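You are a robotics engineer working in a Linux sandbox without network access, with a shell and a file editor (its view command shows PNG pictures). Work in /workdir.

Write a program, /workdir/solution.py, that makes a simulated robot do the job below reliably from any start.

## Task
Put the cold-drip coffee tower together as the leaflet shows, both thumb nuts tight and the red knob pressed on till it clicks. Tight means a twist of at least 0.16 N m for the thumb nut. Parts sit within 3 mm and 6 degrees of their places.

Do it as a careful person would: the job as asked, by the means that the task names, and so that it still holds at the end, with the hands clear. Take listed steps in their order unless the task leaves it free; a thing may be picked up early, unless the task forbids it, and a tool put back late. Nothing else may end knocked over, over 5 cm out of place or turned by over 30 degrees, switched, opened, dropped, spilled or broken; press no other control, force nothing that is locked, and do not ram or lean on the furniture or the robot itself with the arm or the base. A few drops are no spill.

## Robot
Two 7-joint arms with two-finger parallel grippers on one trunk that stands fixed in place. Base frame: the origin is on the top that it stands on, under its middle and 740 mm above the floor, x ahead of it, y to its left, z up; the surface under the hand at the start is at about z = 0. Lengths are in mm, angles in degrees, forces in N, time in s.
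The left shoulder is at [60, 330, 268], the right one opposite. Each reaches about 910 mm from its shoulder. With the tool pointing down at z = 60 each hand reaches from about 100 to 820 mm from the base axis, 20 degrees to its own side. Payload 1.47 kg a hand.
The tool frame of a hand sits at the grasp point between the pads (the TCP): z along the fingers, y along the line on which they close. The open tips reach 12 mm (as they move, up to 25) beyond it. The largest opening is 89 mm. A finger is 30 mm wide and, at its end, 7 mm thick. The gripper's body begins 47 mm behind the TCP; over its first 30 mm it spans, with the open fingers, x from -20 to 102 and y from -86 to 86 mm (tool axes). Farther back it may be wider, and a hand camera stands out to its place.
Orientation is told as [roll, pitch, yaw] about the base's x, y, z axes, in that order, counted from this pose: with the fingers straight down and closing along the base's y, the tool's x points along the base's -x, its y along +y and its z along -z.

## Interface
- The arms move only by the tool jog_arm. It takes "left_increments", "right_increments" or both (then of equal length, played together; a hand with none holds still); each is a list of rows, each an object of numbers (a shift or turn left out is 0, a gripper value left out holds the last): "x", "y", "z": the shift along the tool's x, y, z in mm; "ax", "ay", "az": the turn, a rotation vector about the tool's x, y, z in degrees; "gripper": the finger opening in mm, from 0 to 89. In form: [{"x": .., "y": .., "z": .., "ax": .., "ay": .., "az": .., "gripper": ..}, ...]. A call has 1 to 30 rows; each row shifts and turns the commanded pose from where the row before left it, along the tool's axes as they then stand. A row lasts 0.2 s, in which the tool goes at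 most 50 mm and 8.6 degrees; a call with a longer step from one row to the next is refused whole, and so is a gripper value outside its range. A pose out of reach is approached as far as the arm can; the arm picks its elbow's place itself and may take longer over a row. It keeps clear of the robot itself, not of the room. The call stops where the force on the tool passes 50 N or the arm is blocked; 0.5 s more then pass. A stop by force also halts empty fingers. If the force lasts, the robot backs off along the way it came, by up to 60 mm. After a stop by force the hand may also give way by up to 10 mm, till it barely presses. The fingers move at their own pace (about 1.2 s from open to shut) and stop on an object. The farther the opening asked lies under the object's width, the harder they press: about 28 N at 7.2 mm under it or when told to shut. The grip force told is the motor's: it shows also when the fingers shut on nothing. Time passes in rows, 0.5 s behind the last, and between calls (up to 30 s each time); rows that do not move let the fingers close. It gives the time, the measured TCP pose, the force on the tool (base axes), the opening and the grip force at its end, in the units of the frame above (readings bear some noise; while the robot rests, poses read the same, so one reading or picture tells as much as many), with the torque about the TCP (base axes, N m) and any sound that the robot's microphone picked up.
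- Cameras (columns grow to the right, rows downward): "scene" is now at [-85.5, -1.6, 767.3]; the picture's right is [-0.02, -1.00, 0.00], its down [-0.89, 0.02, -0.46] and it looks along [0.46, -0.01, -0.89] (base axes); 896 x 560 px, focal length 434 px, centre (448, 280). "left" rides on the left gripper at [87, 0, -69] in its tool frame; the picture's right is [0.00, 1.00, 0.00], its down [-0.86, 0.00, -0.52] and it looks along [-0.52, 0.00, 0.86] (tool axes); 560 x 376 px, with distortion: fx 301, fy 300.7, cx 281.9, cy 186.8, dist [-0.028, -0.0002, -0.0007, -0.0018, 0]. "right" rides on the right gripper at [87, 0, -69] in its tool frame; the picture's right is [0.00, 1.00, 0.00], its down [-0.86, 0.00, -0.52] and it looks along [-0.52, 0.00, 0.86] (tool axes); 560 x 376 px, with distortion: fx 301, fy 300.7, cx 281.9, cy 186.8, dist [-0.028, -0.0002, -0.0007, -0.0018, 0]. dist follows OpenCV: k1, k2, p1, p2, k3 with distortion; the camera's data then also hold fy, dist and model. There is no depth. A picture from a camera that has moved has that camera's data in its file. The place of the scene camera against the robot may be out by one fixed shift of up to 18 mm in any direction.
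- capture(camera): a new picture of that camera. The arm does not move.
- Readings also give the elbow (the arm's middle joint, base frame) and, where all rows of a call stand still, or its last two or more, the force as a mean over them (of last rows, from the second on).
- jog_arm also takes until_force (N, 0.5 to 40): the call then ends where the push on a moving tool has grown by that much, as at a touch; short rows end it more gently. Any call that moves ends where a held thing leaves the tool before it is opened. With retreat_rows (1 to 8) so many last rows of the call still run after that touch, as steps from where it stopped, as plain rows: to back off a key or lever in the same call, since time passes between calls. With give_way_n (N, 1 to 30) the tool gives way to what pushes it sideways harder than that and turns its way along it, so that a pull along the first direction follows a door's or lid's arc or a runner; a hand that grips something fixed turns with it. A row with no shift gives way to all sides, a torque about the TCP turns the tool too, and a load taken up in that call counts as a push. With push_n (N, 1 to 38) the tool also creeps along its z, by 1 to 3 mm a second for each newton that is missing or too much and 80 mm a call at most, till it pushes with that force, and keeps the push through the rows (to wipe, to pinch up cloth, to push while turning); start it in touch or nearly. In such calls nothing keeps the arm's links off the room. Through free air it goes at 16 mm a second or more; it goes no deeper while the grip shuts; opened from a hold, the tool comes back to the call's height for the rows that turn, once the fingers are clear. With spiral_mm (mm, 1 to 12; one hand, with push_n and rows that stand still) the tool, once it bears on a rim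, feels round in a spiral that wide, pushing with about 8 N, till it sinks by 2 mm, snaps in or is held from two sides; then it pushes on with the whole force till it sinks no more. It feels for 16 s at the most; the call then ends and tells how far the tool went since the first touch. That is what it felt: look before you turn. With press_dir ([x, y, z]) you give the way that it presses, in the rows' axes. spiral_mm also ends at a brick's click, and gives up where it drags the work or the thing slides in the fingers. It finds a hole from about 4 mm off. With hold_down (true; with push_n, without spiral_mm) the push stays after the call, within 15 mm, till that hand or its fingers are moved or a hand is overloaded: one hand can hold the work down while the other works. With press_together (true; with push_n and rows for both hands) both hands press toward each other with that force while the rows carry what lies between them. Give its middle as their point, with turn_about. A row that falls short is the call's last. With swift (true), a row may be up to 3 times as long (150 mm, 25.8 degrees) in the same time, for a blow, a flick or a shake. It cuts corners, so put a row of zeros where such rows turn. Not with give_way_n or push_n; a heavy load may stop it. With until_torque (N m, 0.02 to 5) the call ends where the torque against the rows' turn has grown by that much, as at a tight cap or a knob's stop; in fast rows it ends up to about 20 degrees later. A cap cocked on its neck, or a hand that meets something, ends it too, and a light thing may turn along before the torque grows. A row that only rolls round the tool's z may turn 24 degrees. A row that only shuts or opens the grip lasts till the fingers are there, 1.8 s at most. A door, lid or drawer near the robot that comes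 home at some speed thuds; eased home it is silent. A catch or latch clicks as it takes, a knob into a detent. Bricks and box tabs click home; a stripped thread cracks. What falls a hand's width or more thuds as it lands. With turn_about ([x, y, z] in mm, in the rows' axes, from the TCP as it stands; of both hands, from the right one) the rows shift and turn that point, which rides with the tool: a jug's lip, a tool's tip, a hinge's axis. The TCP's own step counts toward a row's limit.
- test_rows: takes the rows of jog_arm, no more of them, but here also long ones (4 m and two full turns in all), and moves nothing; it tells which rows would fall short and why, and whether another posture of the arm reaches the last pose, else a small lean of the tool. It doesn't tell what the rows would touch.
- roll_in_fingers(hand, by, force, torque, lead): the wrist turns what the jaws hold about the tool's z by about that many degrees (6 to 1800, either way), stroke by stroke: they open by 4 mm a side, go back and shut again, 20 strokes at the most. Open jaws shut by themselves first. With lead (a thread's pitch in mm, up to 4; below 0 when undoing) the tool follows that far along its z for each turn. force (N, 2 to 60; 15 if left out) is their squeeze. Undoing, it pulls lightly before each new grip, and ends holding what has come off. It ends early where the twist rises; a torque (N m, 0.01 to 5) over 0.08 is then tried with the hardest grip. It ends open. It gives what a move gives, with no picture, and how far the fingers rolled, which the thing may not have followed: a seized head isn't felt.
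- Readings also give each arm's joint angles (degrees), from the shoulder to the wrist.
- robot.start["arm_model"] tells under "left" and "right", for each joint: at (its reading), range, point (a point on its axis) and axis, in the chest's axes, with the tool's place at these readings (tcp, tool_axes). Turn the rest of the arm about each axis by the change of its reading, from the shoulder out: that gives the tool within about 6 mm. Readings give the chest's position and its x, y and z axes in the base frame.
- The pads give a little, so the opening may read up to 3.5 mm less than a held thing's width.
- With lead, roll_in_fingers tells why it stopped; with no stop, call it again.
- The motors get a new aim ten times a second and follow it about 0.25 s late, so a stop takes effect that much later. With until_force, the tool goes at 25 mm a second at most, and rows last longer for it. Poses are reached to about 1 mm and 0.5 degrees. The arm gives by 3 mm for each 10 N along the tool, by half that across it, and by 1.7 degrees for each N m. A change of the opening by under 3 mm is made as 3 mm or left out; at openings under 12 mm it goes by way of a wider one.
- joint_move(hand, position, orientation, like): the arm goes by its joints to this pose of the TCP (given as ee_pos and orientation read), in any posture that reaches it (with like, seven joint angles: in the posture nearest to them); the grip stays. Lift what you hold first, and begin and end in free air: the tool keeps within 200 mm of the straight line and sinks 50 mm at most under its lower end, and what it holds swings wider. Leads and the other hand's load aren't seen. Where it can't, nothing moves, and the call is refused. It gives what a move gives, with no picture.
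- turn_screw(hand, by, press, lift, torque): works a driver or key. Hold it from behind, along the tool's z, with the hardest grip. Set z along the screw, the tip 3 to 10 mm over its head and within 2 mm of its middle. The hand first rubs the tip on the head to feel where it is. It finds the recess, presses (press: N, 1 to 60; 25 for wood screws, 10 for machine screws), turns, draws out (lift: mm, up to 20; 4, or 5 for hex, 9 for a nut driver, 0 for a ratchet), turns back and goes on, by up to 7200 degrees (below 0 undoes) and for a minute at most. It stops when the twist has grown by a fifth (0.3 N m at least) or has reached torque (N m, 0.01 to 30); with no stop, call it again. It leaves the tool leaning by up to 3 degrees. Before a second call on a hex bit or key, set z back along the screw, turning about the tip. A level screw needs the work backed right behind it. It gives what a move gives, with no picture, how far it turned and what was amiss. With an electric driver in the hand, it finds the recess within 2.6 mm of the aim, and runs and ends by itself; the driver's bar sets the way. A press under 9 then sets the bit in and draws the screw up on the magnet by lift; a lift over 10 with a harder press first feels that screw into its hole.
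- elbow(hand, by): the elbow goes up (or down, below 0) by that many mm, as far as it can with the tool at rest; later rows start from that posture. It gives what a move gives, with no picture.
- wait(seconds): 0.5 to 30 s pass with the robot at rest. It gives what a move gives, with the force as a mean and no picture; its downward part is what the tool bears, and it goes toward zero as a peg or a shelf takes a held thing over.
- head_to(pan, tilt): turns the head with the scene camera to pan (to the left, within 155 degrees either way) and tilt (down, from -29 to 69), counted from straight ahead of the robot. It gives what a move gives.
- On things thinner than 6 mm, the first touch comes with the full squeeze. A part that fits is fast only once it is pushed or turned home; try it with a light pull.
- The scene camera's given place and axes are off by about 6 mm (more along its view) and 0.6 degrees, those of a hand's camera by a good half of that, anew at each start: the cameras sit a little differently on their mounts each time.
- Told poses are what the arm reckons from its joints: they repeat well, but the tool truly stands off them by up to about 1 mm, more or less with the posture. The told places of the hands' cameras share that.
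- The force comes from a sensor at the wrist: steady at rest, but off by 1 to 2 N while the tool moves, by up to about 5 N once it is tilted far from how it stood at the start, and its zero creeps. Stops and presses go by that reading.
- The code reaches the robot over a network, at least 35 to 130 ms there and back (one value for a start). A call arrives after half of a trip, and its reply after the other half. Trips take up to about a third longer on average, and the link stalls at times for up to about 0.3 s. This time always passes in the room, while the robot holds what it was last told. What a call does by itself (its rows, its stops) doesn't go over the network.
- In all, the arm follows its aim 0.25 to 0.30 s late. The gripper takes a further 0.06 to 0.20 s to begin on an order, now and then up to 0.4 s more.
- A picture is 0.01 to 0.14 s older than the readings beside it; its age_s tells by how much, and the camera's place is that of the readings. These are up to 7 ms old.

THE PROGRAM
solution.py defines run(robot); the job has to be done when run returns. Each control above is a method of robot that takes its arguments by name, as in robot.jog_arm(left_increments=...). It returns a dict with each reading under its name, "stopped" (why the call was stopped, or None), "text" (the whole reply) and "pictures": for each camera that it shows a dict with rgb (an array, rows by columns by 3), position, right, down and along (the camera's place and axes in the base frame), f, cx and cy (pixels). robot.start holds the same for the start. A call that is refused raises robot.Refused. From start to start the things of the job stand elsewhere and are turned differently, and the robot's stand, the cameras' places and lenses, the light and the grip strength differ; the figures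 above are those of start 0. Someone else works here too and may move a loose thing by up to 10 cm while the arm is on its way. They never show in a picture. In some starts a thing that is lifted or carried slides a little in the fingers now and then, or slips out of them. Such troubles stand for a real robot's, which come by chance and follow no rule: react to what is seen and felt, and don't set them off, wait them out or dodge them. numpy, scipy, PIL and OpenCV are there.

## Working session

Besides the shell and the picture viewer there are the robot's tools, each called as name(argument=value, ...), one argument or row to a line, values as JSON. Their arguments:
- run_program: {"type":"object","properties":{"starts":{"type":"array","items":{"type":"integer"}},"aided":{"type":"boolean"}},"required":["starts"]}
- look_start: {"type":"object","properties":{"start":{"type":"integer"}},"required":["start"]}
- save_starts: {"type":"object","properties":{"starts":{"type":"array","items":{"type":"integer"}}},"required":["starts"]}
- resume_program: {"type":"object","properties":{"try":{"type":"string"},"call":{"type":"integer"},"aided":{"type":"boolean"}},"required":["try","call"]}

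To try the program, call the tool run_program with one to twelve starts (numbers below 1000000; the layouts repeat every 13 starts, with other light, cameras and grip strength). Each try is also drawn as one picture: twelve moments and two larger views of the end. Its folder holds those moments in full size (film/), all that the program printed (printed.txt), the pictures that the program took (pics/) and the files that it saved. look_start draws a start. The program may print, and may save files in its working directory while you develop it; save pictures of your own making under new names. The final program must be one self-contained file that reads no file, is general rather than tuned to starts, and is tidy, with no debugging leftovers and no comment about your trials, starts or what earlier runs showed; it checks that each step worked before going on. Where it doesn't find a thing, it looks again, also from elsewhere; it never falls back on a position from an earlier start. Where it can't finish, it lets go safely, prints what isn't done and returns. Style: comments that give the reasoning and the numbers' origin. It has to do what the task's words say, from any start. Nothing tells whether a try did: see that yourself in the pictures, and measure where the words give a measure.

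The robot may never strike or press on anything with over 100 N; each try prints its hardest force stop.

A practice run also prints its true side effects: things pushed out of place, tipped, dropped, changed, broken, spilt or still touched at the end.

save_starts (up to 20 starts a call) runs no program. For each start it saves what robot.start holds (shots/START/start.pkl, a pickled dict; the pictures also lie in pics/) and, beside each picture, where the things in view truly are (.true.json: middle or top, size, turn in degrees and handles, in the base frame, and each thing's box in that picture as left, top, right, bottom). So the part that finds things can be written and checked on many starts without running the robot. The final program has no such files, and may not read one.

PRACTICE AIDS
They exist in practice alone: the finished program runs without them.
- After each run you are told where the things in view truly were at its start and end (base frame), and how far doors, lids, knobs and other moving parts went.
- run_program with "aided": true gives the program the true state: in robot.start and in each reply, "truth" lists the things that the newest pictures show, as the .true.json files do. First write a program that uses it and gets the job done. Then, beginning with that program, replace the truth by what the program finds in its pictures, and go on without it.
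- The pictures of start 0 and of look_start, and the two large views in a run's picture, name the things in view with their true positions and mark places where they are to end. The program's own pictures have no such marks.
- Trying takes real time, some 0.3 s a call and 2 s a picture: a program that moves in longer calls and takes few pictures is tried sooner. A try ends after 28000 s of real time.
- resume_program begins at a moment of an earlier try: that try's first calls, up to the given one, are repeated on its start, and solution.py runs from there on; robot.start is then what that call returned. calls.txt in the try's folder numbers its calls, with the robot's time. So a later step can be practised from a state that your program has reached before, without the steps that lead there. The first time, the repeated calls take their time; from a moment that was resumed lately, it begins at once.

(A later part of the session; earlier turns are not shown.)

```bash
cd /workdir; cat src/00_head.py src/10_shapes.py src/20_view.py
```

```text
"""Assembles the cold-drip coffee tower."""

import collections
import contextlib
import functools
import itertools

import cv2
import numpy as np
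from scipy.spatial import ConvexHull
from scipy.spatial.transform import Rotation

UP = np.array([0.0, 0.0, 1.0])
DOWN = np.diag([-1.0, 1.0, -1.0])  # the tool's axes at roll = pitch = yaw = 0
SEE_THROUGH = ("glass", "blue")
BLIND = ("nut", "knob")  # small parts with a blind hole in the foot, which hides the pin that they go on


def heading(degrees):
    a = np.radians(degrees)
    return np.stack([np.cos(a), np.sin(a), np.zeros_like(a)], -1)


def bearing(v):
    return float(np.degrees(np.arctan2(v[1], v[0])))


def wrap(degrees, period=360):
    return (degrees + period / 2) % period - period / 2


def turn(vector):
    """The rotation matrix of a rotation vector in degrees."""
    return cv2.Rodrigues(np.radians(np.asarray(vector, float)))[0]


def turn_z(degrees):
    return turn(UP * degrees)


def turn_vector(R):
    return Rotation.from_matrix(R).as_rotvec(degrees=True)


def righting(axis):
    """The shortest turn that stands an axis upright."""
    across = np.cross(axis, UP)
    return turn(unit(across) * np.degrees(np.arctan2(length(across), axis[2])))


def unit(v):
    return v / np.maximum(np.linalg.norm(v, axis=-1, keepdims=True), 1e-9)


def flat(v):
    """A vector's level part."""
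    return np.asarray(v, float) * (1, 1, 0)


def length(v):
    return float(np.linalg.norm(v))


def first(row):
    return row[0]


def tool_axes(camera, tilt=0.0):
    """The tool's axes with the fingers down and the camera on the side of that
    bearing; `tilt` swings the fingertips toward the camera's side."""
    return turn_z(camera + 180) @ DOWN @ turn((0, tilt, 0))


def camera_side(R):
    """The bearing of the hand's camera; the closing line gives it at any tilt."""
    return bearing(R[:, 1]) + 90


class Trouble(Exception):
    """Something did not go as planned."""


class Refusal(Trouble):
    """The robot would not take an order; nothing has moved."""


# ---------------------------------------------------------------- shapes

class Solid:
    """An upright prism in its thing's frame: a rectangle of half sizes `half`
    grown by the radius r (r_top at the top), so a cylinder if half is zero.
    `holes` are (x, radius) pairs on its long axis; one sees `through` some."""

    def __init__(self, colour, z0, z1, r, r_top=None, half=(0, 0), at=(0, 0), holes=(), through=False):
        self.colour, self.z0, self.z1, self.holes, self.through = colour, z0, z1, holes, through
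        self.r0, self.r1 = r, r if r_top is None else r_top
        self.half, self.at = np.array(half, float), np.array(at, float)

    def distance(self, pts):
        """Signed distance of points from the surface, below 0 inside."""
        xy = pts[..., :2] - self.at
        z = pts[..., 2]
        q = np.abs(xy) - self.half
        side = np.linalg.norm(np.maximum(q, 0), axis=-1) + np.minimum(q.max(-1), 0)
        side = side - np.interp(z, (self.z0, self.z1), (self.r0, self.r1))
        for x, r in self.holes:
            side = np.maximum(side, r - np.hypot(xy[..., 0] - x, xy[..., 1]))
        lid = np.maximum(self.z0 - z, z - self.z1)
        outside = np.hypot(np.maximum(side, 0), np.maximum(lid, 0))
        return outside + np.minimum(np.maximum(side, lid), 0)

    def outline(self, top, step):
        """Points about `step` apart round the top or foot, and their outward normals."""
        r, z = (self.r1, self.z1) if top else (self.r0, self.z0)
        n = max(2, int(r * np.pi / 2 / step + 0.5))
        signs = np.array([(1, 1), (-1, 1), (-1, -1), (1, -1), (1, 1)]) * self.half
        pts, normals = [], []
        for k in range(4):
            arc = heading(90 * (k + (np.arange(n) + 0.5) / n))
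            m = int(np.linalg.norm(signs[k + 1] - signs[k]) / step)
            along = (np.arange(m)[:, None] + 0.5) / max(m, 1)
            side = np.tile(heading(90 * (k + 1)), (m, 1))
            core = np.vstack([np.tile(signs[k], (n, 1)), signs[k] + along * (signs[k + 1] - signs[k])])
            normals.append(np.vstack([arc, side]))
            pts.append(np.c_[core + self.at, np.full(n + m, z)] + r * normals[-1])
        return np.vstack(pts), np.vstack(normals)

    def hole_outline(self, hole, top, step):
        """Points round a hole's upper or lower rim, and their normals into the hole."""
        x, r = hole
        n = max(16, int(2 * np.pi * r / step))
        out = heading(360 * np.arange(n) / n)
        return np.r_[self.at + (x, 0), self.z1 if top else self.z0] + r * out, -out


def post(x):
    return [Solid("brass", 22.4, 24, 11.2, at=(x, 0)), Solid("brass", 24, 118.3, 7.75, at=(x, 0)),
            Solid("brass", 118.3, 195.5, 5.35, at=(x, 0)), Solid("brass", 195.5, 216.3, 2.93, at=(x, 0))]


def board(colour, holes):
    """A shelf: 10 mm thick, but its outline is that of the 9.3 mm under the chamfer."""
    return [Solid(colour, 0, 9.3, 8, half=(67, 21), holes=holes, through=True)]


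# The kit's sizes, measured in close views from the hand cameras. Every thing's
# frame has its origin under the middle of its foot, x along its length.
POST_X = 58.0
SHAPES = {
    "base": [Solid("black", 0, 22.4, 1, half=(84, 54), holes=[(0, 30)])] + post(-POST_X) + post(POST_X),
    "carafe": [Solid("glass", 0, 28.4, 29), Solid("green", 28.4, 34.9, 29.2, holes=[(0, 28.5)]),
               Solid("glass", 34.9, 41.3, 29.2), Solid("glass", 41.3, 51, 29.2, 22.3),
               Solid("glass", 51, 62, 22.5, holes=[(0, 19.7)])],
    "funnel": [Solid("black", 0, 7, 18.5), Solid("black", 7, 17, 24)],
    "walnut": board("brown", [(-POST_X, 6.1), (0, 21.9), (POST_X, 6.1)]),
    "cylinder": [Solid("glass", 0, 29.5, 21), Solid("red", 29.5, 39.7, 26, holes=[(0, 21)]),
                 Solid("glass", 39.7, 58, 21.2, holes=[(0, 18.8)])],
    "filter": [Solid("white", 0, 2, 17), Solid("white", 2, 72, 3)],
    "dish": [Solid("brass", 0, 6, 17, holes=[(0, 4.4)]), Solid("brass", 6, 15, 22.9, holes=[(0, 20)])],
    "beech": board("beech", [(-POST_X, 3.6), (0, 14.8), (POST_X, 3.6)]),
    "nut": [Solid("brass", 0, 5, 7.7), Solid("brass", 5, 15.1, 11.6), Solid("brass", 15.1, 17.8, 8.5, 4.5)],
    "tank": [Solid("blue", 0, 19.5, 14), Solid("blue", 19.5, 78, 28.1, holes=[(0, 25.8)])],
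    "valve": [Solid("brass", 0, 8, 3.5), Solid("brass", 8, 30, 7.3), Solid("brass", 30, 33, 12.4),
              Solid("brass", 33, 98, 4), Solid("brass", 98, 107.5, 2.45)],
    "lid": [Solid("brown", 0, 6.5, 24.4), Solid("brown", 6.5, 14.5, 28.1, holes=[(0, 4.7)])],
    "knob": [Solid("red", 0, 2.7, 7.3, 9.85), Solid("red", 2.7, 13.2, 9.85), Solid("red", 13.2, 16, 9.85, 7.1)],
    "holder": [Solid("beech", 0, 32, 2, half=(60, 28), holes=[(-25, 15)])],
    # The leaflet leans back on a prop; steps of a staircase stand for its slope.
    "leaflet": [Solid("white", 22 * k, 22 * k + 22, 1, half=(209, 95 - 8 * k), at=(0, 8 * k)) for k in range(12)],
    # The robot's own camera mast: pedestal, plate and the pole that leans back.
    "mast": [Solid("black", 0, 50, 51), Solid("black", 50, 84, 38),
             Solid("black", 84, 101, 4, half=(85, 21), at=(-22, 0))]
            + [Solid("black", z, z + 100, 16, half=(16, 0), at=(16 - 0.13 * z, 0)) for z in range(101, 601, 100)],
    # The flange and column under one of its shoulders.
    "column": [Solid("white", 0, 15, 64), Solid("white", 15, 200, 48), Solid("white", 200, 330, 70)],
}


class Thing:
    """A shape at a place: position `p` of its foot and rotation `R`."""

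    def __init__(self, kind, p, yaw=0.0, R=None, solids=None):
        self.kind, self.p = kind, np.array(p, float)
        self.R = turn_z(yaw) if R is None else R
        self.solids = solids or SHAPES[kind]
        self.height = max(s.z1 for s in self.solids)
        self.is_round = not any(s.half.any() for s in self.solids)
        self.radius = max(np.linalg.norm(np.abs(s.at) + s.half) + max(s.r0, s.r1) for s in self.solids)

    @property
    def yaw(self):
        return bearing(self.R[:, 0])

    @property
    def middle(self):
        return self.p + self.R[:, 2] * self.height / 2

    @property
    def lean(self):
        """Degrees between its axis and the upright."""
        return float(np.degrees(np.arccos(np.clip(self.R[2, 2], -1, 1))))

    @property
    def is_toppled(self):
        """On its side or upside down; a shelf is alike from both sides, and is never taken for that."""
        return self.is_round and self.lean > 45

    @property
    def stands(self):
        """Upright on the table, on a shelf that lies there, or in the holder."""
        return self.lean < 3 and self.p[2] < 12

    def world(self, pts):
        return np.asarray(pts, float) @ self.R.T + self.p

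    def local(self, pts):
        return (np.asarray(pts, float) - self.p) @ self.R

    def moved(self, p, R=None):
        return Thing(self.kind, p, R=self.R if R is None else R, solids=self.solids)

    def seen_from(self, p, R):
        """The thing in the frame of a tool at that pose."""
        return self.moved((self.p - p) @ R, R.T @ self.R)

    def carried_by(self, p, R):
        """The reverse: a thing given in a tool's frame, with the tool at that pose."""
        return self.moved(p + R @ self.p, R @ self.R)

    def distance(self, pts, clear=False, exact=40):
        """Signed distance of world points, a lower bound beyond `exact` mm.
        With `clear`, glass counts as air."""
        local = self.local(pts)
        rough = np.maximum(np.hypot(local[..., 0], local[..., 1]) - self.radius, local[..., 2] - self.height)
        near = rough < exact
        if near.any():
            found = [s.distance(local[near]) for s in self.solids if not (clear and s.colour in SEE_THROUGH)]
            rough[near] = np.min(found, axis=0) if found else exact
        return rough

    def rims(self):
        """World points round the top and foot of each of its solids."""
        return self.world(np.vstack([s.outline(top, 6)[0] for s in self.solids for top in (False, True)]))


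def tip_reach(opening):
    """How far the fingertips stand beyond the TCP (found by touching the table)."""
    return float(np.interp(opening, (0, 15, 30, 45, 60, 75, 89), (24.4, 25.3, 25.0, 23.8, 21.1, 17.5, 12.6)))


def fingers(p, R, opening):
    """The two fingers of a hand at that pose, as a thing that hides others."""
    tip = tip_reach(opening)
    solids = []
    for side in (-1, 1):
        solids += [Solid("black", tip - 12, tip, 0.5, half=(15.5, 3.5), at=(0, side * (opening / 2 + 3.5))),
                   Solid("black", tip - 42, tip - 10, 0.5, half=(15.5, 7.5), at=(0, side * (opening / 2 + 7.5))),
                   Solid("black", -70, tip - 38, 0.5, half=(15.5, 18), at=(0, side * (opening / 2 + 20)))]
    return Thing("fingers", p, R=R, solids=solids)


def box(x, y, z):
    """Points 5 mm apart over the faces of a box, given as three (from, to) pairs."""
    ticks = [np.linspace(a, b, int(abs(b - a) / 5) + 2) for a, b in (x, y, z)]
    pts = np.stack(np.meshgrid(*ticks), -1).reshape(-1, 3)
    return pts[((pts == pts.min(0)) | (pts == pts.max(0))).any(1)]


@functools.lru_cache(maxsize=None)
def hand_points(opening):
    """The hand's skin in its tool frame, as measured in the other hand's pictures."""
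    tip, inner = tip_reach(opening), opening / 2
    knuckle = np.interp(opening, (0, 24, 58, 89), (56, 65, 79, 87))
    knuckle_z = tip - np.interp(opening, (0, 24, 58, 89), (62, 67, 74, 80))
    half = [box((-15.5, 15.5), (inner, inner + 7.5), (tip - 11, tip)),
            box((-16, 16), (inner, inner + 15), (tip - 45, tip - 10))]
    for share in np.linspace(0, 1, 9):
        y, z = inner + 17 + share * (knuckle - inner - 17), tip - 45 + share * (knuckle_z - tip + 45)
        half += [box((-8, 8), (y - 4, y), (z - 4, z + 3))]
    half += [box((-8, 8), (52, knuckle), (knuckle_z - 20, knuckle_z))]
    body = [box((-x, x), (-53, 53), z) for x, z in ((21, (-77, -47)), (30, (-105, -77)), (37, (-160, -105)))]
    camera = [box((-57, -30), (-18, 18), (-121, -79)), box((78, 114), (-14, 14), (-102, -66))]
    camera += [box((x, x + 4), (-6, 6), (0.62 * x - 152, 0.62 * x - 136)) for x in range(37, 80, 6)]
    return np.vstack(half + [pts * (1, -1, 1) for pts in half] + body + camera)


# ---------------------------------------------------------------- pictures

# Colours as log(red/green), log(blue/green) and log(brightness), each counted
# from the table's own, which takes out the light and the camera's colour cast:
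# middle and spread, as sampled from the parts.
COLOURS = {
    "table": ((0.0, 0.0, -0.1), (0.035, 0.035, 0.35)),
    "glass": ((0.065, 0.085, 0.0), (0.035, 0.035, 0.2)),
    "white": ((0.19, 0.10, 0.2), (0.05, 0.06, 0.25)),
    "black": ((0.19, 0.13, -1.0), (0.09, 0.09, 0.4)),
    "brown": ((0.52, -0.10, -0.75), (0.12, 0.09, 0.3)),
    "beech": ((0.46, -0.29, -0.1), (0.08, 0.08, 0.25)),
    "brass": ((0.47, -0.95, -0.55), (0.14, 0.35, 0.5)),
    "red": ((1.15, 0.0, -0.45), (0.28, 0.15, 0.3)),
    "green": ((-0.12, 0.0, -0.4), (0.03, 0.04, 0.2)),
    "blue": ((-0.05, 0.27, -0.2), (0.08, 0.08, 0.22)),
}
TABLE_RGB = np.array([120.0, 145.0, 127.0])


class View:
    """A picture with its camera's pose (`eye`, and `axes` as columns)."""

    def __init__(self, picture, near=()):
        self.rgb = picture["rgb"]
        self.size = np.array(self.rgb.shape[1::-1])
        self.told_eye = np.array(picture["position"], float)
        told = np.array([picture[k] for k in ("right", "down", "along")], float).T
        self.told_axes = Rotation.from_matrix(told).as_matrix()
        self.told_focal = np.array([picture["f"], picture.get("fy", picture["f"])], float)
        self.centre = np.array([picture["cx"], picture["cy"]], float)
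        self.dist = np.array(picture.get("dist", np.zeros(5)), float)
        self.near = list(near)  # the robot's own parts that hide things
        self.correct(np.zeros(7))
        self.classify()

    def correct(self, mount):
        """Applies a mount error: shift (mm) and turn (degrees) in the camera's
        own axes, and the focal length's error (percent)."""
        self.eye = self.told_eye + self.told_axes @ mount[:3]
        self.axes = self.told_axes @ turn(mount[3:6])
        self.focal = self.told_focal * (1 + mount[6] / 100)

    def classify(self):
        """Balances the picture on the green table and gives each pixel's odds for each colour."""
        soft = cv2.GaussianBlur(self.rgb.astype(np.float32), (0, 0), 0.7) + 6
        few = cv2.resize(soft, None, fx=0.25, fy=0.25, interpolation=cv2.INTER_AREA).reshape(-1, 3)
        u, v = np.log(few[:, 0] / few[:, 1]), np.log(few[:, 2] / few[:, 1])
        green = (u + v < -0.17) & (u < -0.05) & (v < 0) & (v > -0.35) & (few[:, 1] > 60)
        table = np.median(few[green], axis=0) if green.sum() > 50 else TABLE_RGB
        self.balance = np.float32(TABLE_RGB / table)
        log = np.log(soft / table.astype(np.float32))
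        tint = np.dstack([log[..., 0] - log[..., 1], log[..., 2] - log[..., 1], log.mean(2)])
        odds = {}
        for name, (middle, spread) in COLOURS.items():
            off = (tint - np.float32(middle)) / np.float32(spread)
            odds[name] = (1 + np.einsum("ijk,ijk->ij", off, off) / 6) ** -4.5
        total = sum(odds.values()) + 0.002
        # Kept as bytes, for a search holds dozens of views at once.
        self.packed = {name: np.uint8(255 * o / total + 0.5) for name, o in odds.items()}

    def odds(self, colour):
        return self.packed[colour] / np.float32(255)

    def balanced(self):
        return self.rgb * self.balance

    def project(self, pts):
        cam = (np.asarray(pts, float) - self.eye) @ self.axes
        depth = np.maximum(cam[..., 2], 1.0)
        # The clip keeps points far outside the picture from folding back into it.
        x, y = np.clip(cam[..., 0] / depth, -2.2, 2.2), np.clip(cam[..., 1] / depth, -2.2, 2.2)
        k1, k2, p1, p2, k3 = self.dist
        r = x * x + y * y
        gain = 1 + r * (k1 + r * (k2 + r * k3))
        bent = np.stack([x * gain + 2 * p1 * x * y + p2 * (r + 2 * x * x),
                         y * gain + p1 * (r + 2 * y * y) + 2 * p2 * x * y], -1)
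        return bent * self.focal + self.centre

    def on_level(self, px, z):
        """Where the rays of pixels meet the level z."""
        px = (np.asarray(px, float).reshape(-1, 1, 2) - self.centre) / self.focal
        rays = np.c_[cv2.undistortPoints(px, np.eye(3), self.dist)[:, 0], np.ones(len(px))] @ self.axes.T
        return self.eye + rays * ((z - self.eye[2]) / np.minimum(rays[:, 2], -1e-3))[:, None]

    def shows(self, px, margin=0):
        return np.all((px >= margin) & (px <= self.size - 1 - margin), axis=-1)

    def sample(self, image, px):
        px = px.astype(np.float32)
        return cv2.remap(image, px[..., 0], px[..., 1], cv2.INTER_LINEAR, borderMode=cv2.BORDER_REPLICATE)

    def cover(self, things):
        """A picture that is 1 where these things show, else 0."""
        mask = np.zeros(self.size[::-1], np.uint8)
        for thing in things:
            for solid in thing.solids:
                pts = thing.world(np.vstack([solid.outline(top, 12)[0] for top in (False, True)]))
                pts = pts[(pts - self.eye) @ self.axes[:, 2] > 15]
                if len(pts) > 2:
                    cv2.fillConvexPoly(mask, cv2.convexHull(self.project(pts).round().astype(np.int32)), 1)
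        return cv2.dilate(mask, np.ones((3, 3))).astype(np.float32)

    def share(self, colour, thing, others):
        """How much of a thing's outline has that colour; 0 if too little of it is in sight."""
        own = self.cover([thing])
        seen = own * (1 - self.cover(others + self.near))
        if not self.shows(self.project(thing.middle)) or seen.sum() < max(0.4 * own.sum(), 40):
            return 0.0
        return float((self.odds(colour) * seen).sum() / seen.sum())

    def hidden(self, pts, things):
        """Which points have one of the things between them and the camera."""
        steps = 1.5 + np.r_[np.arange(0, 20, 1.5), np.arange(20, 260, 4.0)]
        gap = np.linalg.norm(self.eye - pts, axis=1, keepdims=True)
        way = pts[:, None] + unit(self.eye - pts)[:, None] * np.minimum(steps, gap)[..., None]
        blocked = np.zeros(len(pts), bool)
        for thing in things + self.near:
            blocked |= (thing.distance(way, clear=True) < -0.15).any(1)
        return blocked


# ---------------------------------------------------------------- fine fit on edges

def solid_edges(solid, solids, eye, focal):
    """The edges that one of a thing's solids shows to an eye, in the thing's frame. Each is
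    its points, their directions along it, those away from the solid, and whether it rims a hole."""
    step = 2 * np.linalg.norm(eye - np.r_[solid.at, solid.z1]) / focal
    slope = (solid.r0 - solid.r1) / (solid.z1 - solid.z0)
    in_sight = (eye[2] < solid.z0, eye[2] > solid.z1)  # the faces at its foot and top
    for top in (False, True):
        if top and any(s.colour == solid.colour and s.z0 == solid.z1 and s.r0 > solid.r1 + 1 for s in solids):
            continue
        p, n = solid.outline(top, step)
        facing = np.einsum("ij,ij->i", unit(n + slope * UP), unit(eye - p))
        # Glass and brass show the whole rim of such a face. A wall seen at a grazing
        # angle mirrors the room, and its two edges get mixed up.
        keep = ((facing < 0) | (solid.colour in SEE_THROUGH + ("brass",))) if in_sight[top] else facing > 0.2
        yield p[keep], np.cross(UP, n[keep]), n[keep], False
    if not solid.half.any() and solid.z1 - solid.z0 > 2.5:
        rel = eye - np.r_[solid.at, solid.z0]
        cosine = (solid.r0 - slope * rel[2]) / max(np.hypot(*rel[:2]), 1e-6)
        n = max(1, int((solid.z1 - solid.z0) / step / 2))
        share = (np.arange(n)[:, None] + 0.5) / n
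        for side in (-1, 1) if abs(cosine) < 0.95 else ():
            out = heading(bearing(rel) + side * np.degrees(np.arccos(cosine)))
            low = np.r_[solid.at, solid.z0] + solid.r0 * out
            rise = np.r_[solid.at, solid.z1] + solid.r1 * out - low
            yield low + share * rise, np.tile(unit(rise), (n, 1)), np.tile(out, (n, 1)), False
    for hole, top in itertools.product(solid.holes, (True, False) if solid.through else (True,)):
        p, n = solid.hole_outline(hole, top, step)
        # Of a through hole only the outline counts: its upper rim is chamfered.
        keep = ((np.einsum("ij,ij->i", n, eye - p) > 0) != in_sight[top]) | (not solid.through)
        yield p[keep], np.cross(UP, n[keep]), n[keep], True


def model_edges(thing, view, others):
    """A thing's visible edge points in its own frame, with their normals in the
    picture (pointing off the thing), their solids' numbers and their weights."""
    eye = thing.local(view.eye)
    # The points of one edge err alike, so those of a long edge count less each.
    edges = [(p, along, away, np.full((len(p), 3), (i, min(1, (12 / len(p)) ** 0.5), of_hole)))
             for i, s in enumerate(thing.solids)
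             for p, along, away, of_hole in solid_edges(s, thing.solids, eye, view.focal[0]) if len(p)]
    pts, along, away, tags = (np.vstack(column) for column in zip(*edges))
    owner = tags[:, 0].astype(int)
    px = view.project(thing.world(pts))
    normal = unit(view.project(thing.world(pts + 0.1 * along)) - px)[:, ::-1] * (1, -1)
    outward = np.einsum("ij,ij->i", normal, view.project(thing.world(pts + 0.1 * away)) - px)
    normal *= np.sign(outward)[:, None]
    keep = view.shows(px, 4)
    # Behind a point a little off an outer edge must not lie the same material, or
    # there is no contrast to go by; and the point must see the camera.
    beside = pts + 0.6 * away
    behind = beside[:, None] + unit(beside - eye)[:, None] * np.r_[0, 2, 4, 7, 10, 14:130:6][:, None]
    colours = np.array([s.colour for s in thing.solids])[owner]
    for i, solid in enumerate(thing.solids):
        same = keep & (colours == solid.colour) & (owner != i) & (tags[:, 2] == 0)
        if solid.colour not in SEE_THROUGH and same.any():
            keep[same] = (solid.distance(behind[same]) > 0).all(1)
    keep[keep] = ~view.hidden(thing.world(pts[keep] + 0.3 * away[keep]), others + [thing])
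    return pts[keep], normal[keep], owner[keep], tags[keep, 1]


def measure_edges(view, px, normal, colour, reach):
    """Looks along the normals, `reach` pixels each way, for the border of a
    colour. Gives its offsets and a weight from 0 to 1 for their clearness."""
    steps = np.arange(-reach - 3, reach + 3.01, 0.5)
    line = px[:, None] + normal[:, None] * steps[:, None]
    side = normal[:, None, ::-1] * (1, -1)
    picture = view.balanced()
    profile = sum(view.sample(picture, line + k * side) for k in (-1, 0, 1)) / 3
    change = profile[:, 2:] - profile[:, :-2]
    if colour in ("brass", "red", "blue"):
        # Curved, shiny things change in brightness near their border, so a
        # change along their own colour counts little.
        u, v, _ = COLOURS[colour][0]
        own = unit(TABLE_RGB * np.exp([u, 0, v]))
        change = change - 0.8 * (change @ own)[..., None] * own
    strength = np.linalg.norm(change, axis=2)[:, 3:-3]
    odds = view.sample(view.odds(colour), line)
    border = np.clip(odds[:, :-8] - odds[:, 8:], 0, 1)
    steps = steps[4:-4]
    score = strength * np.exp(-0.5 * (steps / reach) ** 2) * (border + (0.02 if reach > 3 else 0.5))
    rows = np.arange(len(px))[:, None]
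    best = np.clip(score.argmax(1), 2, len(steps) - 3)[:, None]
    best = best - 1 + strength[rows, best + np.arange(-1, 2)].argmax(1)[:, None]
    a, b, c = strength[rows, best + np.arange(-1, 2)].T
    peak = (b >= a) & (b >= c)
    offset = steps[best[:, 0]] + 0.25 * np.clip((a - c) / np.minimum(a - 2 * b + c, -1e-6), -1, 1)
    full = 6.0 if colour in SEE_THROUGH else 14.0
    return offset, peak * np.clip(b / full - 0.3, 0, 1)


def fit(free, views, others=(), mount=None, reaches=(9, 6, 3, 2, 2), least=20):
    """Moves things until their edges lie on those of the pictures.

    `free` pairs each thing with how far it may be off: mm along and degrees
    about its own axes. With `mount`, the camera's mount error is fitted too, in
    place. Gives, for each thing, the share of its edge points that were found,
    counted from `least` of them if fewer are in sight."""
    spread = np.concatenate([np.asarray(s, float) for _, s in free] + [[4, 4, 4, 0.6, 0.6, 0.6, 0.3]])
    if mount is None:
        spread[-7:] = 0
    total = np.zeros(len(spread))
    if mount is not None:
        total[-7:] = mount
    things = [thing for thing, _ in free]
    for reach in reaches:
        blocks = []
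        for view, (k, thing) in itertools.product(views, enumerate(things)):
            rest = [t for t in things + list(others) if t is not thing]
            pts, normal, owner, worth = model_edges(thing, view, rest)
            if not len(pts):
                continue
            world = thing.world(pts)
            px = view.project(world)
            offset, weight = np.zeros(len(px)), np.zeros(len(px))
            colours = np.array([thing.solids[i].colour for i in owner])
            for colour in set(colours):
                m = colours == colour
                offset[m], weight[m] = measure_edges(view, px[m], normal[m], colour, reach)
            # How far each point moves along its normal for 1 mm along x, y and z.
            slope = np.stack([np.einsum("ij,ij->i", normal, view.project(world + 0.01 * e) - px) * 100
                              for e in np.eye(3)], 1)
            row = np.zeros((len(px), len(spread)))
            own = slope @ thing.R
            row[:, 6 * k:6 * k + 6] = np.c_[own, np.radians(np.cross(pts, own))]
            row[:, -7:] = np.c_[-slope @ view.told_axes, -np.radians(np.cross(world - view.eye, slope)) @ view.axes,
                                np.einsum("ij,ij->i", normal, px - view.centre) / 100]
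            blocks.append((row, offset, weight * worth, np.full(len(px), k)))
        if not blocks:
            return [0.0] * len(things)
        rows, offsets, weights, source = map(np.concatenate, zip(*blocks))
        # Neighbouring points err alike, so each counts as if it were good to 1.5 px only.
        scaled = rows * spread / 1.5
        prior = np.divide(total, spread, out=np.zeros_like(total), where=spread > 0)
        step = np.zeros(len(spread))
        for cut in np.geomspace(1.5 * reach, max(0.9, 0.4 * reach), 6):
            miss = offsets - rows @ (step * spread)
            w = weights * np.clip(1 - (miss / cut) ** 2, 0, 1) ** 2
            step = np.linalg.solve(scaled.T @ (scaled * w[:, None]) + np.eye(len(spread)),
                                   scaled.T @ (w * offsets / 1.5) - prior)
        step *= spread
        total += step
        for k, thing in enumerate(things):
            thing.p = thing.p + thing.R @ step[6 * k:6 * k + 3]
            thing.R = thing.R @ turn(step[6 * k + 3:6 * k + 6])
        if mount is not None:
            mount[:] = total[-7:]
            for view in views:
                view.correct(mount)
    found = (np.abs(offsets - rows @ step) < 0.8) & (weights > 0.05)
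    return [float(found[source == k].sum() / max((source == k).sum(), least)) for k in range(len(things))]


def fit_near(thing, spread, views, others):
    """`fit` for a thing that may be off by more than the gap between its edges. A long reach can
    slide onto the wrong one, so short ones are tried too, from its known place and all round it."""
    starts = np.minimum(spread[:2], 3.5) * np.array([(0, 0), (1, 0), (-1, 0), (0, 1), (0, -1)])
    tries = [(thing.moved(thing.world((x, y, 0))), (4, 3, 2, 2)) for x, y in starts]
    tries.append((thing.moved(thing.p), (12, 9, 6, 3, 2, 2)))
    found, best = max(((fit([(t, spread)], views, others, reaches=reaches)[0], t) for t, reaches in tries), key=first)
    thing.p, thing.R = best.p, best.R
    return found
```

```bash
cd /workdir; cat src/30_search.py src/35_locate.py src/40_arm.py
```

```text
# ---------------------------------------------------------------- search

def cut(colour, z, r, half=(0, 0), holes=()):
    """A level cut through a thing: its colour and height, its outline, and the
    outline of the band round it, in which that colour is not expected."""
    return colour, z, Solid(colour, -1e3, 1e3, r, half=half, holes=holes), Solid(colour, -1e3, 1e3, r + 12, half=half)


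def leaflet_cut(z, front):
    """A strip of the leaflet's sloping face; it has a border only at its ends and under its foot."""
    middle = 0.73 * z - 81
    return ("white", z, Solid("white", -1e3, 1e3, 0, half=(209, 14), at=(0, middle)),
            Solid("white", -1e3, 1e3, 0, half=(270, 14 + front / 2), at=(0, middle - front / 2)))


# What to look for. A tall thing is cut twice: only at its true place do both cuts fit.
CUTS = {
    "leaflet": [leaflet_cut(0, 20), leaflet_cut(0, 20), leaflet_cut(50, 0), leaflet_cut(100, 0)],
    "base": [cut("black", 4, 1, (84, 54)), cut("black", 22, 1, (84, 54))],
    "carafe": [cut("glass", 3, 29), cut("glass", 45, 27), cut("glass", 62, 23)],
    "funnel": [cut("black", 12, 24)],
    "walnut": [cut("brown", 7, 8, (67, 21), [(0, 20)])],
    "cylinder": [cut("red", 35, 26, holes=[(0, 19)])],
    "filter": [cut("white", 1, 17)],
    "dish": [cut("brass", 12, 23)],
    "beech": [cut("beech", 7, 8, (67, 21), [(0, 13)])],
    "nut": [cut("brass", 12, 11.7)],
    "tank": [cut("blue", 21, 28), cut("blue", 77, 28)],
    "lid": [cut("brown", 12, 28)],
    "knob": [cut("red", 7, 10)],
    "holder": [cut("beech", 3, 2, (60, 28)), cut("beech", 31, 2, (60, 28))],
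}
CELL = 2.5  # mm; about a pixel of the scene camera


class Map:
    """Pictures laid over each other on the table, within `reach` mm of a middle."""

    def __init__(self, views, middle=(400, 0), reach=(560, 720)):
        self.views = views
        ticks = [np.arange(m - r, m + r, CELL) for m, r in zip(middle, np.broadcast_to(reach, 2))]
        self.grid = np.stack(np.meshgrid(*ticks, [0.0], indexing="ij"), -1)[:, :, 0]

    def evidence(self, colour, z, masks):
        """For each cell of the level z: 1 if it has that colour, -1 if one sees the
        table through it, 0 if it is hidden. One view's say is enough for 0.8."""
        rows, columns = self.grid.shape[:2]
        # The middles of blocks of 4 by 4 cells are projected, and the rest is interpolated.
        coarse = self.grid[::4, ::4] + (1.5 * CELL, 1.5 * CELL, z)
        votes = np.zeros((rows, columns, 2), np.float32)
        for view, mask in zip(self.views, masks):
            px = cv2.resize(np.float32(view.project(coarse)), None, fx=4, fy=4)[:rows, :columns]
            odds = np.dstack([view.odds(colour) * mask, view.odds("table") * mask])
            votes += cv2.remap(odds, px, None, cv2.INTER_LINEAR)
        return (votes[..., 0] - votes[..., 1]) / (votes.sum(2) + 0.25)

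    @staticmethod
    def patterns(inner, outer, yaw):
        """Weights for the mean inside an outline and for that in the band round it."""
        n = int((length(np.abs(outer.at) + outer.half) + outer.r0) / CELL) + 1
        ticks = CELL * np.arange(-n, n + 1)
        pts = np.stack(np.meshgrid(ticks, ticks, [0.0], indexing="ij"), -1)[:, :, 0] @ turn_z(yaw)
        gap = inner.distance(pts)
        inside = np.clip(0.5 - gap / CELL, 0, 1)
        band = np.clip(np.minimum(gap - 1.5, -outer.distance(pts)) / CELL, 0, 1)
        return np.float32(inside / inside.sum()), np.float32(band / band.sum())

    def best(self, kind, known):
        """The likeliest place for a thing among the known ones, and its score from
        0 to 1: its colour must show inside its outline, and the table round it."""
        thing = Thing(kind, (0, 0, 0))
        masks = [1 - view.cover(known + view.near) for view in self.views]
        layers = [(self.evidence(colour, z, masks), inner, outer) for colour, z, inner, outer in CUTS[kind]]
        free = np.ones(self.grid.shape[:2], np.float32)
        for other in known:
            # Parts may stand on a shelf, but not in anything else.
            if other.height > 10 or not thing.is_round:
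                free[other.distance(self.grid + 3 * UP) < 5] = 0

        def at_yaw(yaw):
            inside, band = np.mean([[cv2.filter2D(layer, -1, weights, borderType=cv2.BORDER_CONSTANT)
                                     for weights in self.patterns(inner, outer, yaw)]
                                    for layer, inner, outer in layers], axis=0)
            score = free * np.sqrt(np.maximum(inside, 0) * np.maximum(-band, 0))
            return float(score.max()), yaw, np.unravel_index(score.argmax(), score.shape)

        found = at_yaw(0.0)
        if not thing.is_round:
            found = max(map(at_yaw, np.arange(0, 360 if kind == "leaflet" else 180, 10.0)))
            found = max(map(at_yaw, found[1] + np.arange(-4, 4.1, 2)))
        return found[0], Thing(kind, self.grid[found[2]], found[1])


# ---------------------------------------------------------------- search in any pose

def main_colour(kind):
    return "brass" if kind == "valve" else CUTS[kind][0][0]


def flipped(thing):
    """The thing turned end over end about its middle."""
    return thing.moved(thing.world((0, 0, thing.height)), thing.R @ turn((180, 0, 0)))


class Space:
    """Pictures laid over each other in a box of cells, to find a part that has fallen
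    and may lie in any way. Each cell gets a vote on its colour and one on an edge."""

    def __init__(self, kind, views, known, low, high, cell):
        self.kind, self.low, self.cell = kind, np.array(low, float), cell
        grid = np.stack(np.meshgrid(*(np.arange(a, b, cell) for a, b in zip(low, high)), indexing="ij"), -1)
        self.shape, self.grid = np.array(grid.shape[:3]), grid.reshape(-1, 3)
        colour = main_colour(kind)
        filled, alike, opaque = np.zeros((3, len(self.grid)), bool)
        # The leaflet and the robot are known too roughly for more than blanking them out.
        large = [thing for thing in known if thing.height > 250]
        self.afloat = self.grid[:, 2].copy()  # how far each cell is from anything to rest on
        for thing in (t for t in known if t not in large):
            gaps = thing.distance(self.grid, exact=cell)
            self.afloat = np.minimum(self.afloat, gaps)
            near = np.flatnonzero(gaps < cell / 3)
            for solid in thing.solids:
                inside = near[solid.distance(thing.local(self.grid[near])) < cell / 3]
                filled[inside], alike[inside] = True, solid.colour == colour
                opaque[inside] = solid.colour not in SEE_THROUGH
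        votes = sum(self.votes(view, colour, filled, alike, opaque, large) for view in views)
        self.colour, self.edge = votes[0] / (votes[1] + 0.5), votes[2] / (votes[3] + 0.5)
        self.colour[(self.grid[:, 2] < -1) | (opaque & (self.grid[:, 2] > 0))] = -0.7

        rng, thing = np.random.default_rng(0), Thing(kind, (0, 0, 0))
        body = []
        for solid in thing.solids:
            pts, normals = solid.outline(False, 4)
            if solid.colour == colour:
                body += [pts - 1.2 * normals + rise * UP for rise in np.arange(1, solid.z1 - solid.z0, 3)]
        self.body, self.rims = rng.choice(np.vstack(body), 80), rng.choice(thing.rims(), 80)

    def votes(self, view, colour, filled, alike, opaque, large):
        """One view's votes on colour and edges, each with a 1 where it has a say. It has none on
        cells behind known things, and none on the colour of cells in front of one of that colour."""
        px, depth = view.project(self.grid), (self.grid - view.eye) @ view.axes[:, 2]
        shown = view.shows(px) & (depth > 20)
        column, row = np.clip(px.round().astype(int), 0, view.size - 1).T
        patch = row // 4 * view.size[0] + column // 4
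        # Painted from far to near, so the nearest known cell stays in each patch of 4 pixels.
        order = np.flatnonzero(filled & shown)
        order = order[np.argsort(-depth[order])]
        wall, same = np.full(patch.max() + 1, np.inf), np.zeros(patch.max() + 1, bool)
        same[patch[order]] = alike[order]
        wall[patch[order[opaque[order]]]] = depth[order[opaque[order]]]
        seen = shown & (depth < wall[patch] + self.cell) & (view.cover(large + view.near)[row, column] == 0)
        says = seen & ~same[patch]
        slope = np.dstack([cv2.Scharr(view.balanced(), cv2.CV_32F, *way) / 16 for way in ((1, 0), (0, 1))])
        edges = cv2.GaussianBlur(np.clip(np.linalg.norm(slope, axis=2) / 20 - 0.25, 0, 1), (0, 0), 1.2)
        return np.array([says * (2 * view.odds(colour)[row, column] - 1), says, seen * edges[row, column], seen])

    def at(self, values, pts, p, R, outside=-0.7):
        """The cells' values at these points of the part, for each of many poses."""
        cells = np.rint((pts @ R.transpose(0, 2, 1) + p[:, None] - self.low) / self.cell).astype(int)
        inside = ((cells >= 0) & (cells < self.shape)).all(-1)
        index = np.ravel_multi_index(np.moveaxis(cells, -1, 0), self.shape, mode="clip")
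        return np.where(inside, values[index], outside)

    def score(self, p, R):
        afloat = np.clip(self.at(self.afloat, self.rims, p, R, 100).min(1) - 8, 0, 30) / 30
        return self.at(self.colour, self.body, p, R).mean(1) + self.at(self.edge, self.rims, p, R).mean(1) - afloat

    def poses(self, count):
        """The best distinct poses: many random ones are tried, and the best of them improved by small random steps."""
        rng, n = np.random.default_rng(0), 60000
        odds = np.exp(6 * self.colour)
        anchors = self.grid[rng.choice(len(odds), n, p=odds / odds.sum())]
        # Most parts come to rest upright, upside down or on their side.
        leans = np.where(rng.random(n) < 0.3, rng.uniform(0, 180, n), rng.choice((0, 0, 90, 180), n))
        angles = np.c_[rng.uniform(0, 360, n), leans, rng.uniform(0, 360, n)]
        R = Rotation.from_euler("ZYZ", angles, degrees=True).as_matrix()
        p = anchors - np.einsum("nij,nj->ni", R, rng.choice(self.body, n))
        best = np.argsort(-np.concatenate(list(map(self.score, np.split(p, 12), np.split(R, 12)))))[:250]
        p, R, rows = p[best], R[best], np.arange(250)
        middle = self.body.mean(0)
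        for size in np.geomspace(1.5, 0.3, 14):
            # The first of the 24 steps from each pose is none.
            steps = rng.normal(size=(250, 24, 6)) * size * (np.arange(24) > 0)[:, None]
            turned = Rotation.from_rotvec(8 * steps[..., :3].reshape(-1, 3), degrees=True).as_matrix() @ np.repeat(R, 24, 0)
            moved = np.repeat(p + R @ middle, 24, 0) + self.cell * steps[..., 3:].reshape(-1, 3) - turned @ middle
            best = 24 * rows + self.score(moved, turned).reshape(250, 24).argmax(1)
            p, R = moved[best], turned[best]
        things = []
        for k in np.argsort(-self.score(p, R)):
            thing = Thing(self.kind, p[k], R=R[k])
            if all(length(t.middle - thing.middle) > 3 * self.cell or abs(t.R[:, 2] @ R[k][:, 2]) < 0.9 for t in things):
                things.append(thing)
        return things[:count]


def resting(thing, known):
    """The ways in which a round part could rest where it is: upright and on its head,
    on whatever is under it, and on its side, pointing every 24 degrees."""
    plumb = flat(thing.middle) + np.arange(thing.middle[2], 0, -0.2)[:, None] * UP
    floor = plumb[np.min([t.distance(plumb) for t in known if t.kind != "leaflet"], axis=0) < 0, 2].max(initial=0)
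    upright = Thing(thing.kind, flat(thing.middle) + floor * UP)
    turns = [turn_z(way) @ turn((0, 90, 0)) for way in range(0, 360, 24)]
    return [upright, flipped(upright)], [thing.moved(thing.middle - R[:, 2] * thing.height / 2, R) for R in turns]


def hollow(thing, views, known):
    """Nut and knob look nearly alike from both ends, but for the blind hole in the foot.
    Above 0 if the foot is dark in its middle, below 0 if not, and 0 if no view shows it."""
    spots = thing.world(np.vstack([np.zeros(3), 5.5 * heading(np.arange(0, 360, 45))]))
    dark = []
    for view in views:
        px = view.project(spots)
        if unit(thing.p - view.eye) @ thing.R[:, 2] > 0.4 and view.shows(px).all() and not view.hidden(spots[:1], known)[0]:
            light = np.log(view.sample(cv2.GaussianBlur(view.balanced(), (0, 0), 0.7), px[None])[0] + 6).mean(1)
            dark.append(np.median(light[1:]) - light[0])
    # The hole is darker than the face round it by 0.6 in log brightness, and a dome by none.
    return float(np.clip(np.mean(dark) - 0.25, -0.15, 0.15)) if dark else 0.0


def locate(kind, views, known, spot, guesses):
    """The pose of a fallen part near a spot that the views bear out best, and a score for it."""
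    space = Space(kind, views, known, flat(spot) - (135, 135, 3), spot + (135, 135, 110), 3.0)

    def judged(things, spread=(4, 4, 4, 8, 8), credit=0.0):
        for thing in things:
            free = [(thing, spread + (0 if thing.is_round else 5,))]
            found, = fit(free, views, known, reaches=(9, 6, 4, 3, 2, 2), least=100)
            if kind in BLIND:
                found += hollow(thing, views, known) - hollow(flipped(thing), views, known)
            colour = space.at(space.colour, space.body, thing.p[None], thing.R[None]).mean()
            note("  pose", found, colour, thing.middle, thing.lean)
            yield found + colour / 3 + credit, thing

    poses = space.poses(3)
    best = max(judged(poses + [flipped(t) for t in poses if t.is_round]), key=first)
    # A pose that is free to lean and rise fits some edges by chance, hence the credit for those that aren't.
    results = [best, *judged(guesses, (2, 2, 2, 1, 1), 0.05)]
    if best[1].is_round:
        level, lying = resting(best[1], known)
        results += [*judged(level, (4, 4, 0.3, 0.2, 0.2), 0.05), *judged(lying)]
    # The best may not have come to rest in its fit yet.
    best = max(results, key=first)
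    return max(best, *judged([best[1].moved(best[1].p)]), key=first)


# ---------------------------------------------------------------- arms

class Link:
    """The robot, the newest of each of its readings, and the sounds it has heard."""

    def __init__(self, robot):
        self.robot, self.now, self.sounds = robot, dict(robot.start), []

    def __call__(self, control, **arguments):
        try:
            reply = getattr(self.robot, control)(**arguments)
        except self.robot.Refused as refusal:
            raise Refusal(f"{control} was refused: {refusal}") from None
        self.now.update(reply)
        if reply.get("heard"):
            self.sounds.append(str(reply["heard"]))
        return reply


class Arm:
    """One arm: its kinematics, its moves, its camera and what it holds."""

    def __init__(self, link, side):
        self.link, self.side = link, side
        model, chest = link.now["arm_model"][side], np.array(link.now["chest position"])
        chest_axes = np.array(link.now["chest axes"])
        self.rest = np.array(model["at"])
        self.limits = np.array(model["range"]) + (4, -4)
        self.pivots = np.array(model["point"]) @ chest_axes + chest
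        self.axles = unit(np.array(model["axis"]) @ chest_axes)
        self.rest_p = np.array(model["tcp"]) @ chest_axes + chest
        self.rest_R = Rotation.from_matrix((np.array(model["tool_axes"]) @ chest_axes).T).as_matrix()
        self.shoulder = flat(self.pivots[0])
        (p, R), picture = self.pose, link.now["pictures"][side]
        self.camera = (picture["position"] - p) @ R, np.array([picture[k] for k in ("right", "down", "along")]) @ R
        self.mount = np.zeros(7)  # the camera's mount error, see View.correct
        self.held = None  # the held thing, in the tool's frame
        self.grasp = None  # how it was gripped
        self.lost = None  # the last thing that slipped out, as it hung in the fingers
        self.set_home(self.raised(0))
        self.aim = self.pose  # rows add to the commanded pose, so it is tracked here

    def reading(self, name):
        return np.array(self.link.now[f"{self.side}_{name}"], float)

    @property
    def pose(self):
        angles = self.reading("orientation")
        return self.reading("ee_pos"), Rotation.from_euler("xyz", angles, degrees=True).as_matrix() @ DOWN

    @property
    def opening(self):
        return float(self.reading("grip_width"))

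    @property
    def is_parked(self):
        return length(self.pose[0] - self.chain(self.home)[0]) < 10

    def chain(self, joints):
        """The tool's pose and each joint's point and axis at these angles."""
        R, shift = np.eye(3), np.zeros(3)
        points, axles = np.zeros((7, 3)), np.zeros((7, 3))
        for k, change in enumerate(joints - self.rest):
            points[k], axles[k] = R @ self.pivots[k] + shift, R @ self.axles[k]
            R = R @ turn(self.axles[k] * change)
            shift = points[k] - R @ self.pivots[k]
        return R @ self.rest_p + shift, R @ self.rest_R, points, axles

    def polar(self, p, R):
        """Bearing and distance from the shoulder, and the hand's turn against that bearing."""
        out = flat(p) - self.shoulder
        return bearing(out), length(out), wrap(camera_side(R) - bearing(out))

    def solve(self, p, R):
        """Joint angles for a pose with the elbow straight up, or None. Past 150 degrees of wrist turn
        the arm would leave that posture by itself; far behind the shoulder it has no room to turn back."""
        around, _, twist = self.polar(p, R)
        if abs(twist) > 150 or abs(around) > 115:
            return None
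        side = np.sign(self.shoulder[1])
        joints = np.array([-side * around, 0, 0, 90, 0, 90, side * twist])
        for _ in range(30):
            at, axes, points, axles = self.chain(joints)
            # 200 mm count as much as a radian; the last row holds the third joint at zero.
            miss = np.r_[(p - at) / 200, np.radians(turn_vector(R @ axes.T)), -0.01 * np.radians(joints[2])]
            if length(miss[:6]) < 0.0005:
                return joints
            slope = np.vstack([np.cross(axles, at - points).T / 200, axles.T, 0.01 * np.eye(7)[2]])
            step = np.degrees(np.linalg.solve(slope.T @ slope + 1e-6 * np.eye(7), slope.T @ miss))
            joints = np.clip(joints + step * min(1, 25 / np.abs(step).max()), *self.limits.T)
        return None

    def raised(self, around):
        """The posture with the hand drawn in high over everything, at that bearing."""
        return self.solve(self.shoulder + 230 * heading(around) + 540 * UP, tool_axes(around))

    def balls(self, joints):
        """Centres and radii of balls that cover the arm from the upper arm to the wrist."""
        points = self.chain(joints)[2]
        links = [np.linspace(points[a], points[b], n) for a, b, n in ((1, 3, 6), (3, 5, 8), (5, 6, 3))]
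        return np.vstack(links), np.r_[np.full(14, 62.0), 62, 58, 45]

    def set_home(self, joints):
        """Notes the posture in which it parks, and balls that cover it there, with hand and column."""
        centres, radii = self.balls(joints)
        ends = [self.chain(joints)[0] + 60 * UP, self.shoulder + 100 * UP, self.shoulder + 180 * UP]
        self.home, self.parked = joints, (np.vstack([centres, ends]), np.r_[radii, 105, 62, 62])

    def body(self):
        """The arm and its hand as they stand, as things that hide others."""
        (p, R), points = self.pose, self.chain(self.reading("joint angles"))[2]
        parts = [Thing("hand", p, R=R, solids=[Solid("black", -170, 30, 20, half=(75, 70), at=(25, 0))])]
        for a, b in zip(points[[1, 3, 5]], points[[3, 5, 6]]):
            along = Rotation.align_vectors([b - a], [UP])[0].as_matrix()
            parts.append(Thing("link", a, R=along, solids=[Solid("white", -60, length(b - a) + 60, 70)]))
        return parts

    def order(self, control, **arguments):
        """Sends a move and tells whether it was stopped. The pads give by up to
        3.5 mm; if the fingers end closer than that, the held part is gone."""
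        stopped = bool(self.link(control, **arguments)["stopped"])
        if self.held and self.opening < self.grasp.width - 3.5:
            self.lost, self.held, self.aim = self.held.carried_by(*self.pose), None, self.pose
            raise Trouble(f"the {self.lost.kind} slipped out of the fingers")
        return stopped

    def jog(self, rows, **options):
        options[f"{self.side}_increments"] = rows
        return self.order("jog_arm", **{name: value for name, value in options.items() if value is not None})

    def move(self, poses, step=40.0, touch=None, rest=1):
        """Goes through the poses in straight lines, `step` mm a row. With `touch`
        it stops at that many newtons. Tells whether it was stopped."""
        way = [self.aim]
        for p, R in poses:
            p0, R0 = way[-1]
            swing = turn_vector(R0.T @ R)
            n = int(max(length(p - p0) / step, length(swing) / 8)) + 1
            way += [(p0 + (p - p0) * k / n, R0 @ turn(swing * k / n)) for k in range(1, n + 1)]
        way += [way[-1]] * rest
        while len(way) > 1:
            leg, way = way[:31], way[30:]
            rows = [dict(zip(("x", "y", "z", "ax", "ay", "az"), np.r_[(b - a) @ A, turn_vector(A.T @ B)].tolist()))
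                    for (a, A), (b, B) in zip(leg, leg[1:])]
            if self.jog(rows, until_force=touch):
                # A stop leaves the commanded pose on the line, where the tool has got to.
                here = self.pose[0]
                line = [(a + (b - a) * share, A) for (a, A), (b, _) in zip(leg, leg[1:]) for share in np.linspace(0, 1, 41)]
                self.aim = min(line, key=lambda pose: length(pose[0] - here))
                return True
            self.aim = leg[-1]
        return False

    def go(self, poses, step=40.0, touch=None):
        """A move through free air, which must end where it was sent."""
        p, R = poses[-1]
        for _ in range(3):
            if self.move(poses, step, touch):
                raise Trouble(f"the {self.side} hand met something on its way")
            if length(self.pose[0] - p) < 2.0 and length(turn_vector(self.pose[1].T @ R)) < 0.8:
                return
            if length(self.pose[0] - p) > 15:
                break
            self.aim, poses = self.pose, [(p, R)]
        self.aim = self.pose
        raise Trouble(f"the {self.side} hand fell short")

    def shift(self, by, step=40.0, touch=None):
        return self.move([(self.aim[0] + by, self.aim[1])], step, touch)

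    def swing(self, joints):
        """Goes by the joints, all evenly, so the elbow stays up; rows would let it
        sag sideways. Legs of 50 degrees keep the tool near the straight line."""
        start = self.reading("joint angles")
        legs = int(np.abs(joints - start)[:4].max() / 50) + 1
        for like in np.linspace(start, joints, legs + 1)[1:]:
            p, R = self.chain(like)[:2]
            angles = Rotation.from_matrix(R @ DOWN).as_euler("xyz", degrees=True)
            try:
                stopped = self.order("joint_move", hand=self.side, position=p.tolist(),
                                     orientation=angles.tolist(), like=like.tolist())
            except Refusal:
                # The robot's own planner found no way; rows can follow the one that was checked here.
                note("refused", self.reading("joint angles"), like)
                self.go([self.chain(joints)[:2] for joints in np.linspace(self.reading("joint angles"), like, 12)[1:]])
                continue
            self.aim = self.pose if stopped else (p, R)
            if stopped:
                raise Trouble(f"the {self.side} hand was stopped on its way")

    def press(self, force, rows=1, **yielding):
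        """Pushes straight down with that force, giving way or feeling round as asked."""
        self.jog([{}] * rows, push_n=force, press_dir=(-UP @ self.pose[1]).tolist(), **yielding)
        self.aim = self.pose

    def roll(self, by, sink=0.0, step=24.0, torque=None):
        """Turns the tool about its z, going `sink` mm along it. With `torque` it stops
        at that many N m. Tells whether it was stopped."""
        n = int(abs(by) / step) + 1
        stopped = self.jog([{"az": by / n, "z": sink / n}] * n, until_torque=torque)
        self.aim = self.pose
        return stopped

    def grip(self, opening):
        self.jog([{"gripper": float(np.clip(opening, 0, 89))}])

    def let_go(self, opening):
        """Opens the hand, and gives what it held at the place where it is now."""
        part, self.held = self.held.carried_by(*self.pose), None
        self.grip(opening)
        return part

    def skin(self, opening=None):
        """Points on the hand and on what it holds, in the tool's frame."""
        own = hand_points(round(self.opening if opening is None else opening))
        return np.vstack([own, self.held.rims()]) if self.held else own

    def look(self, near):
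        """A picture from the hand's camera, once the arm has come to rest."""
        self.order("wait", seconds=0.5)
        picture, (p, R) = self.link("capture", camera=self.side)["pictures"][self.side], self.pose
        # The camera's told place wanders by 1 mm against the tool's; a held part must not.
        right, down, along = self.camera[1] @ R.T
        picture = dict(picture, position=p + R @ self.camera[0], right=right, down=down, along=along)
        view = View(picture, [fingers(p, R, self.opening)] + near)
        view.correct(self.mount)
        return view
```

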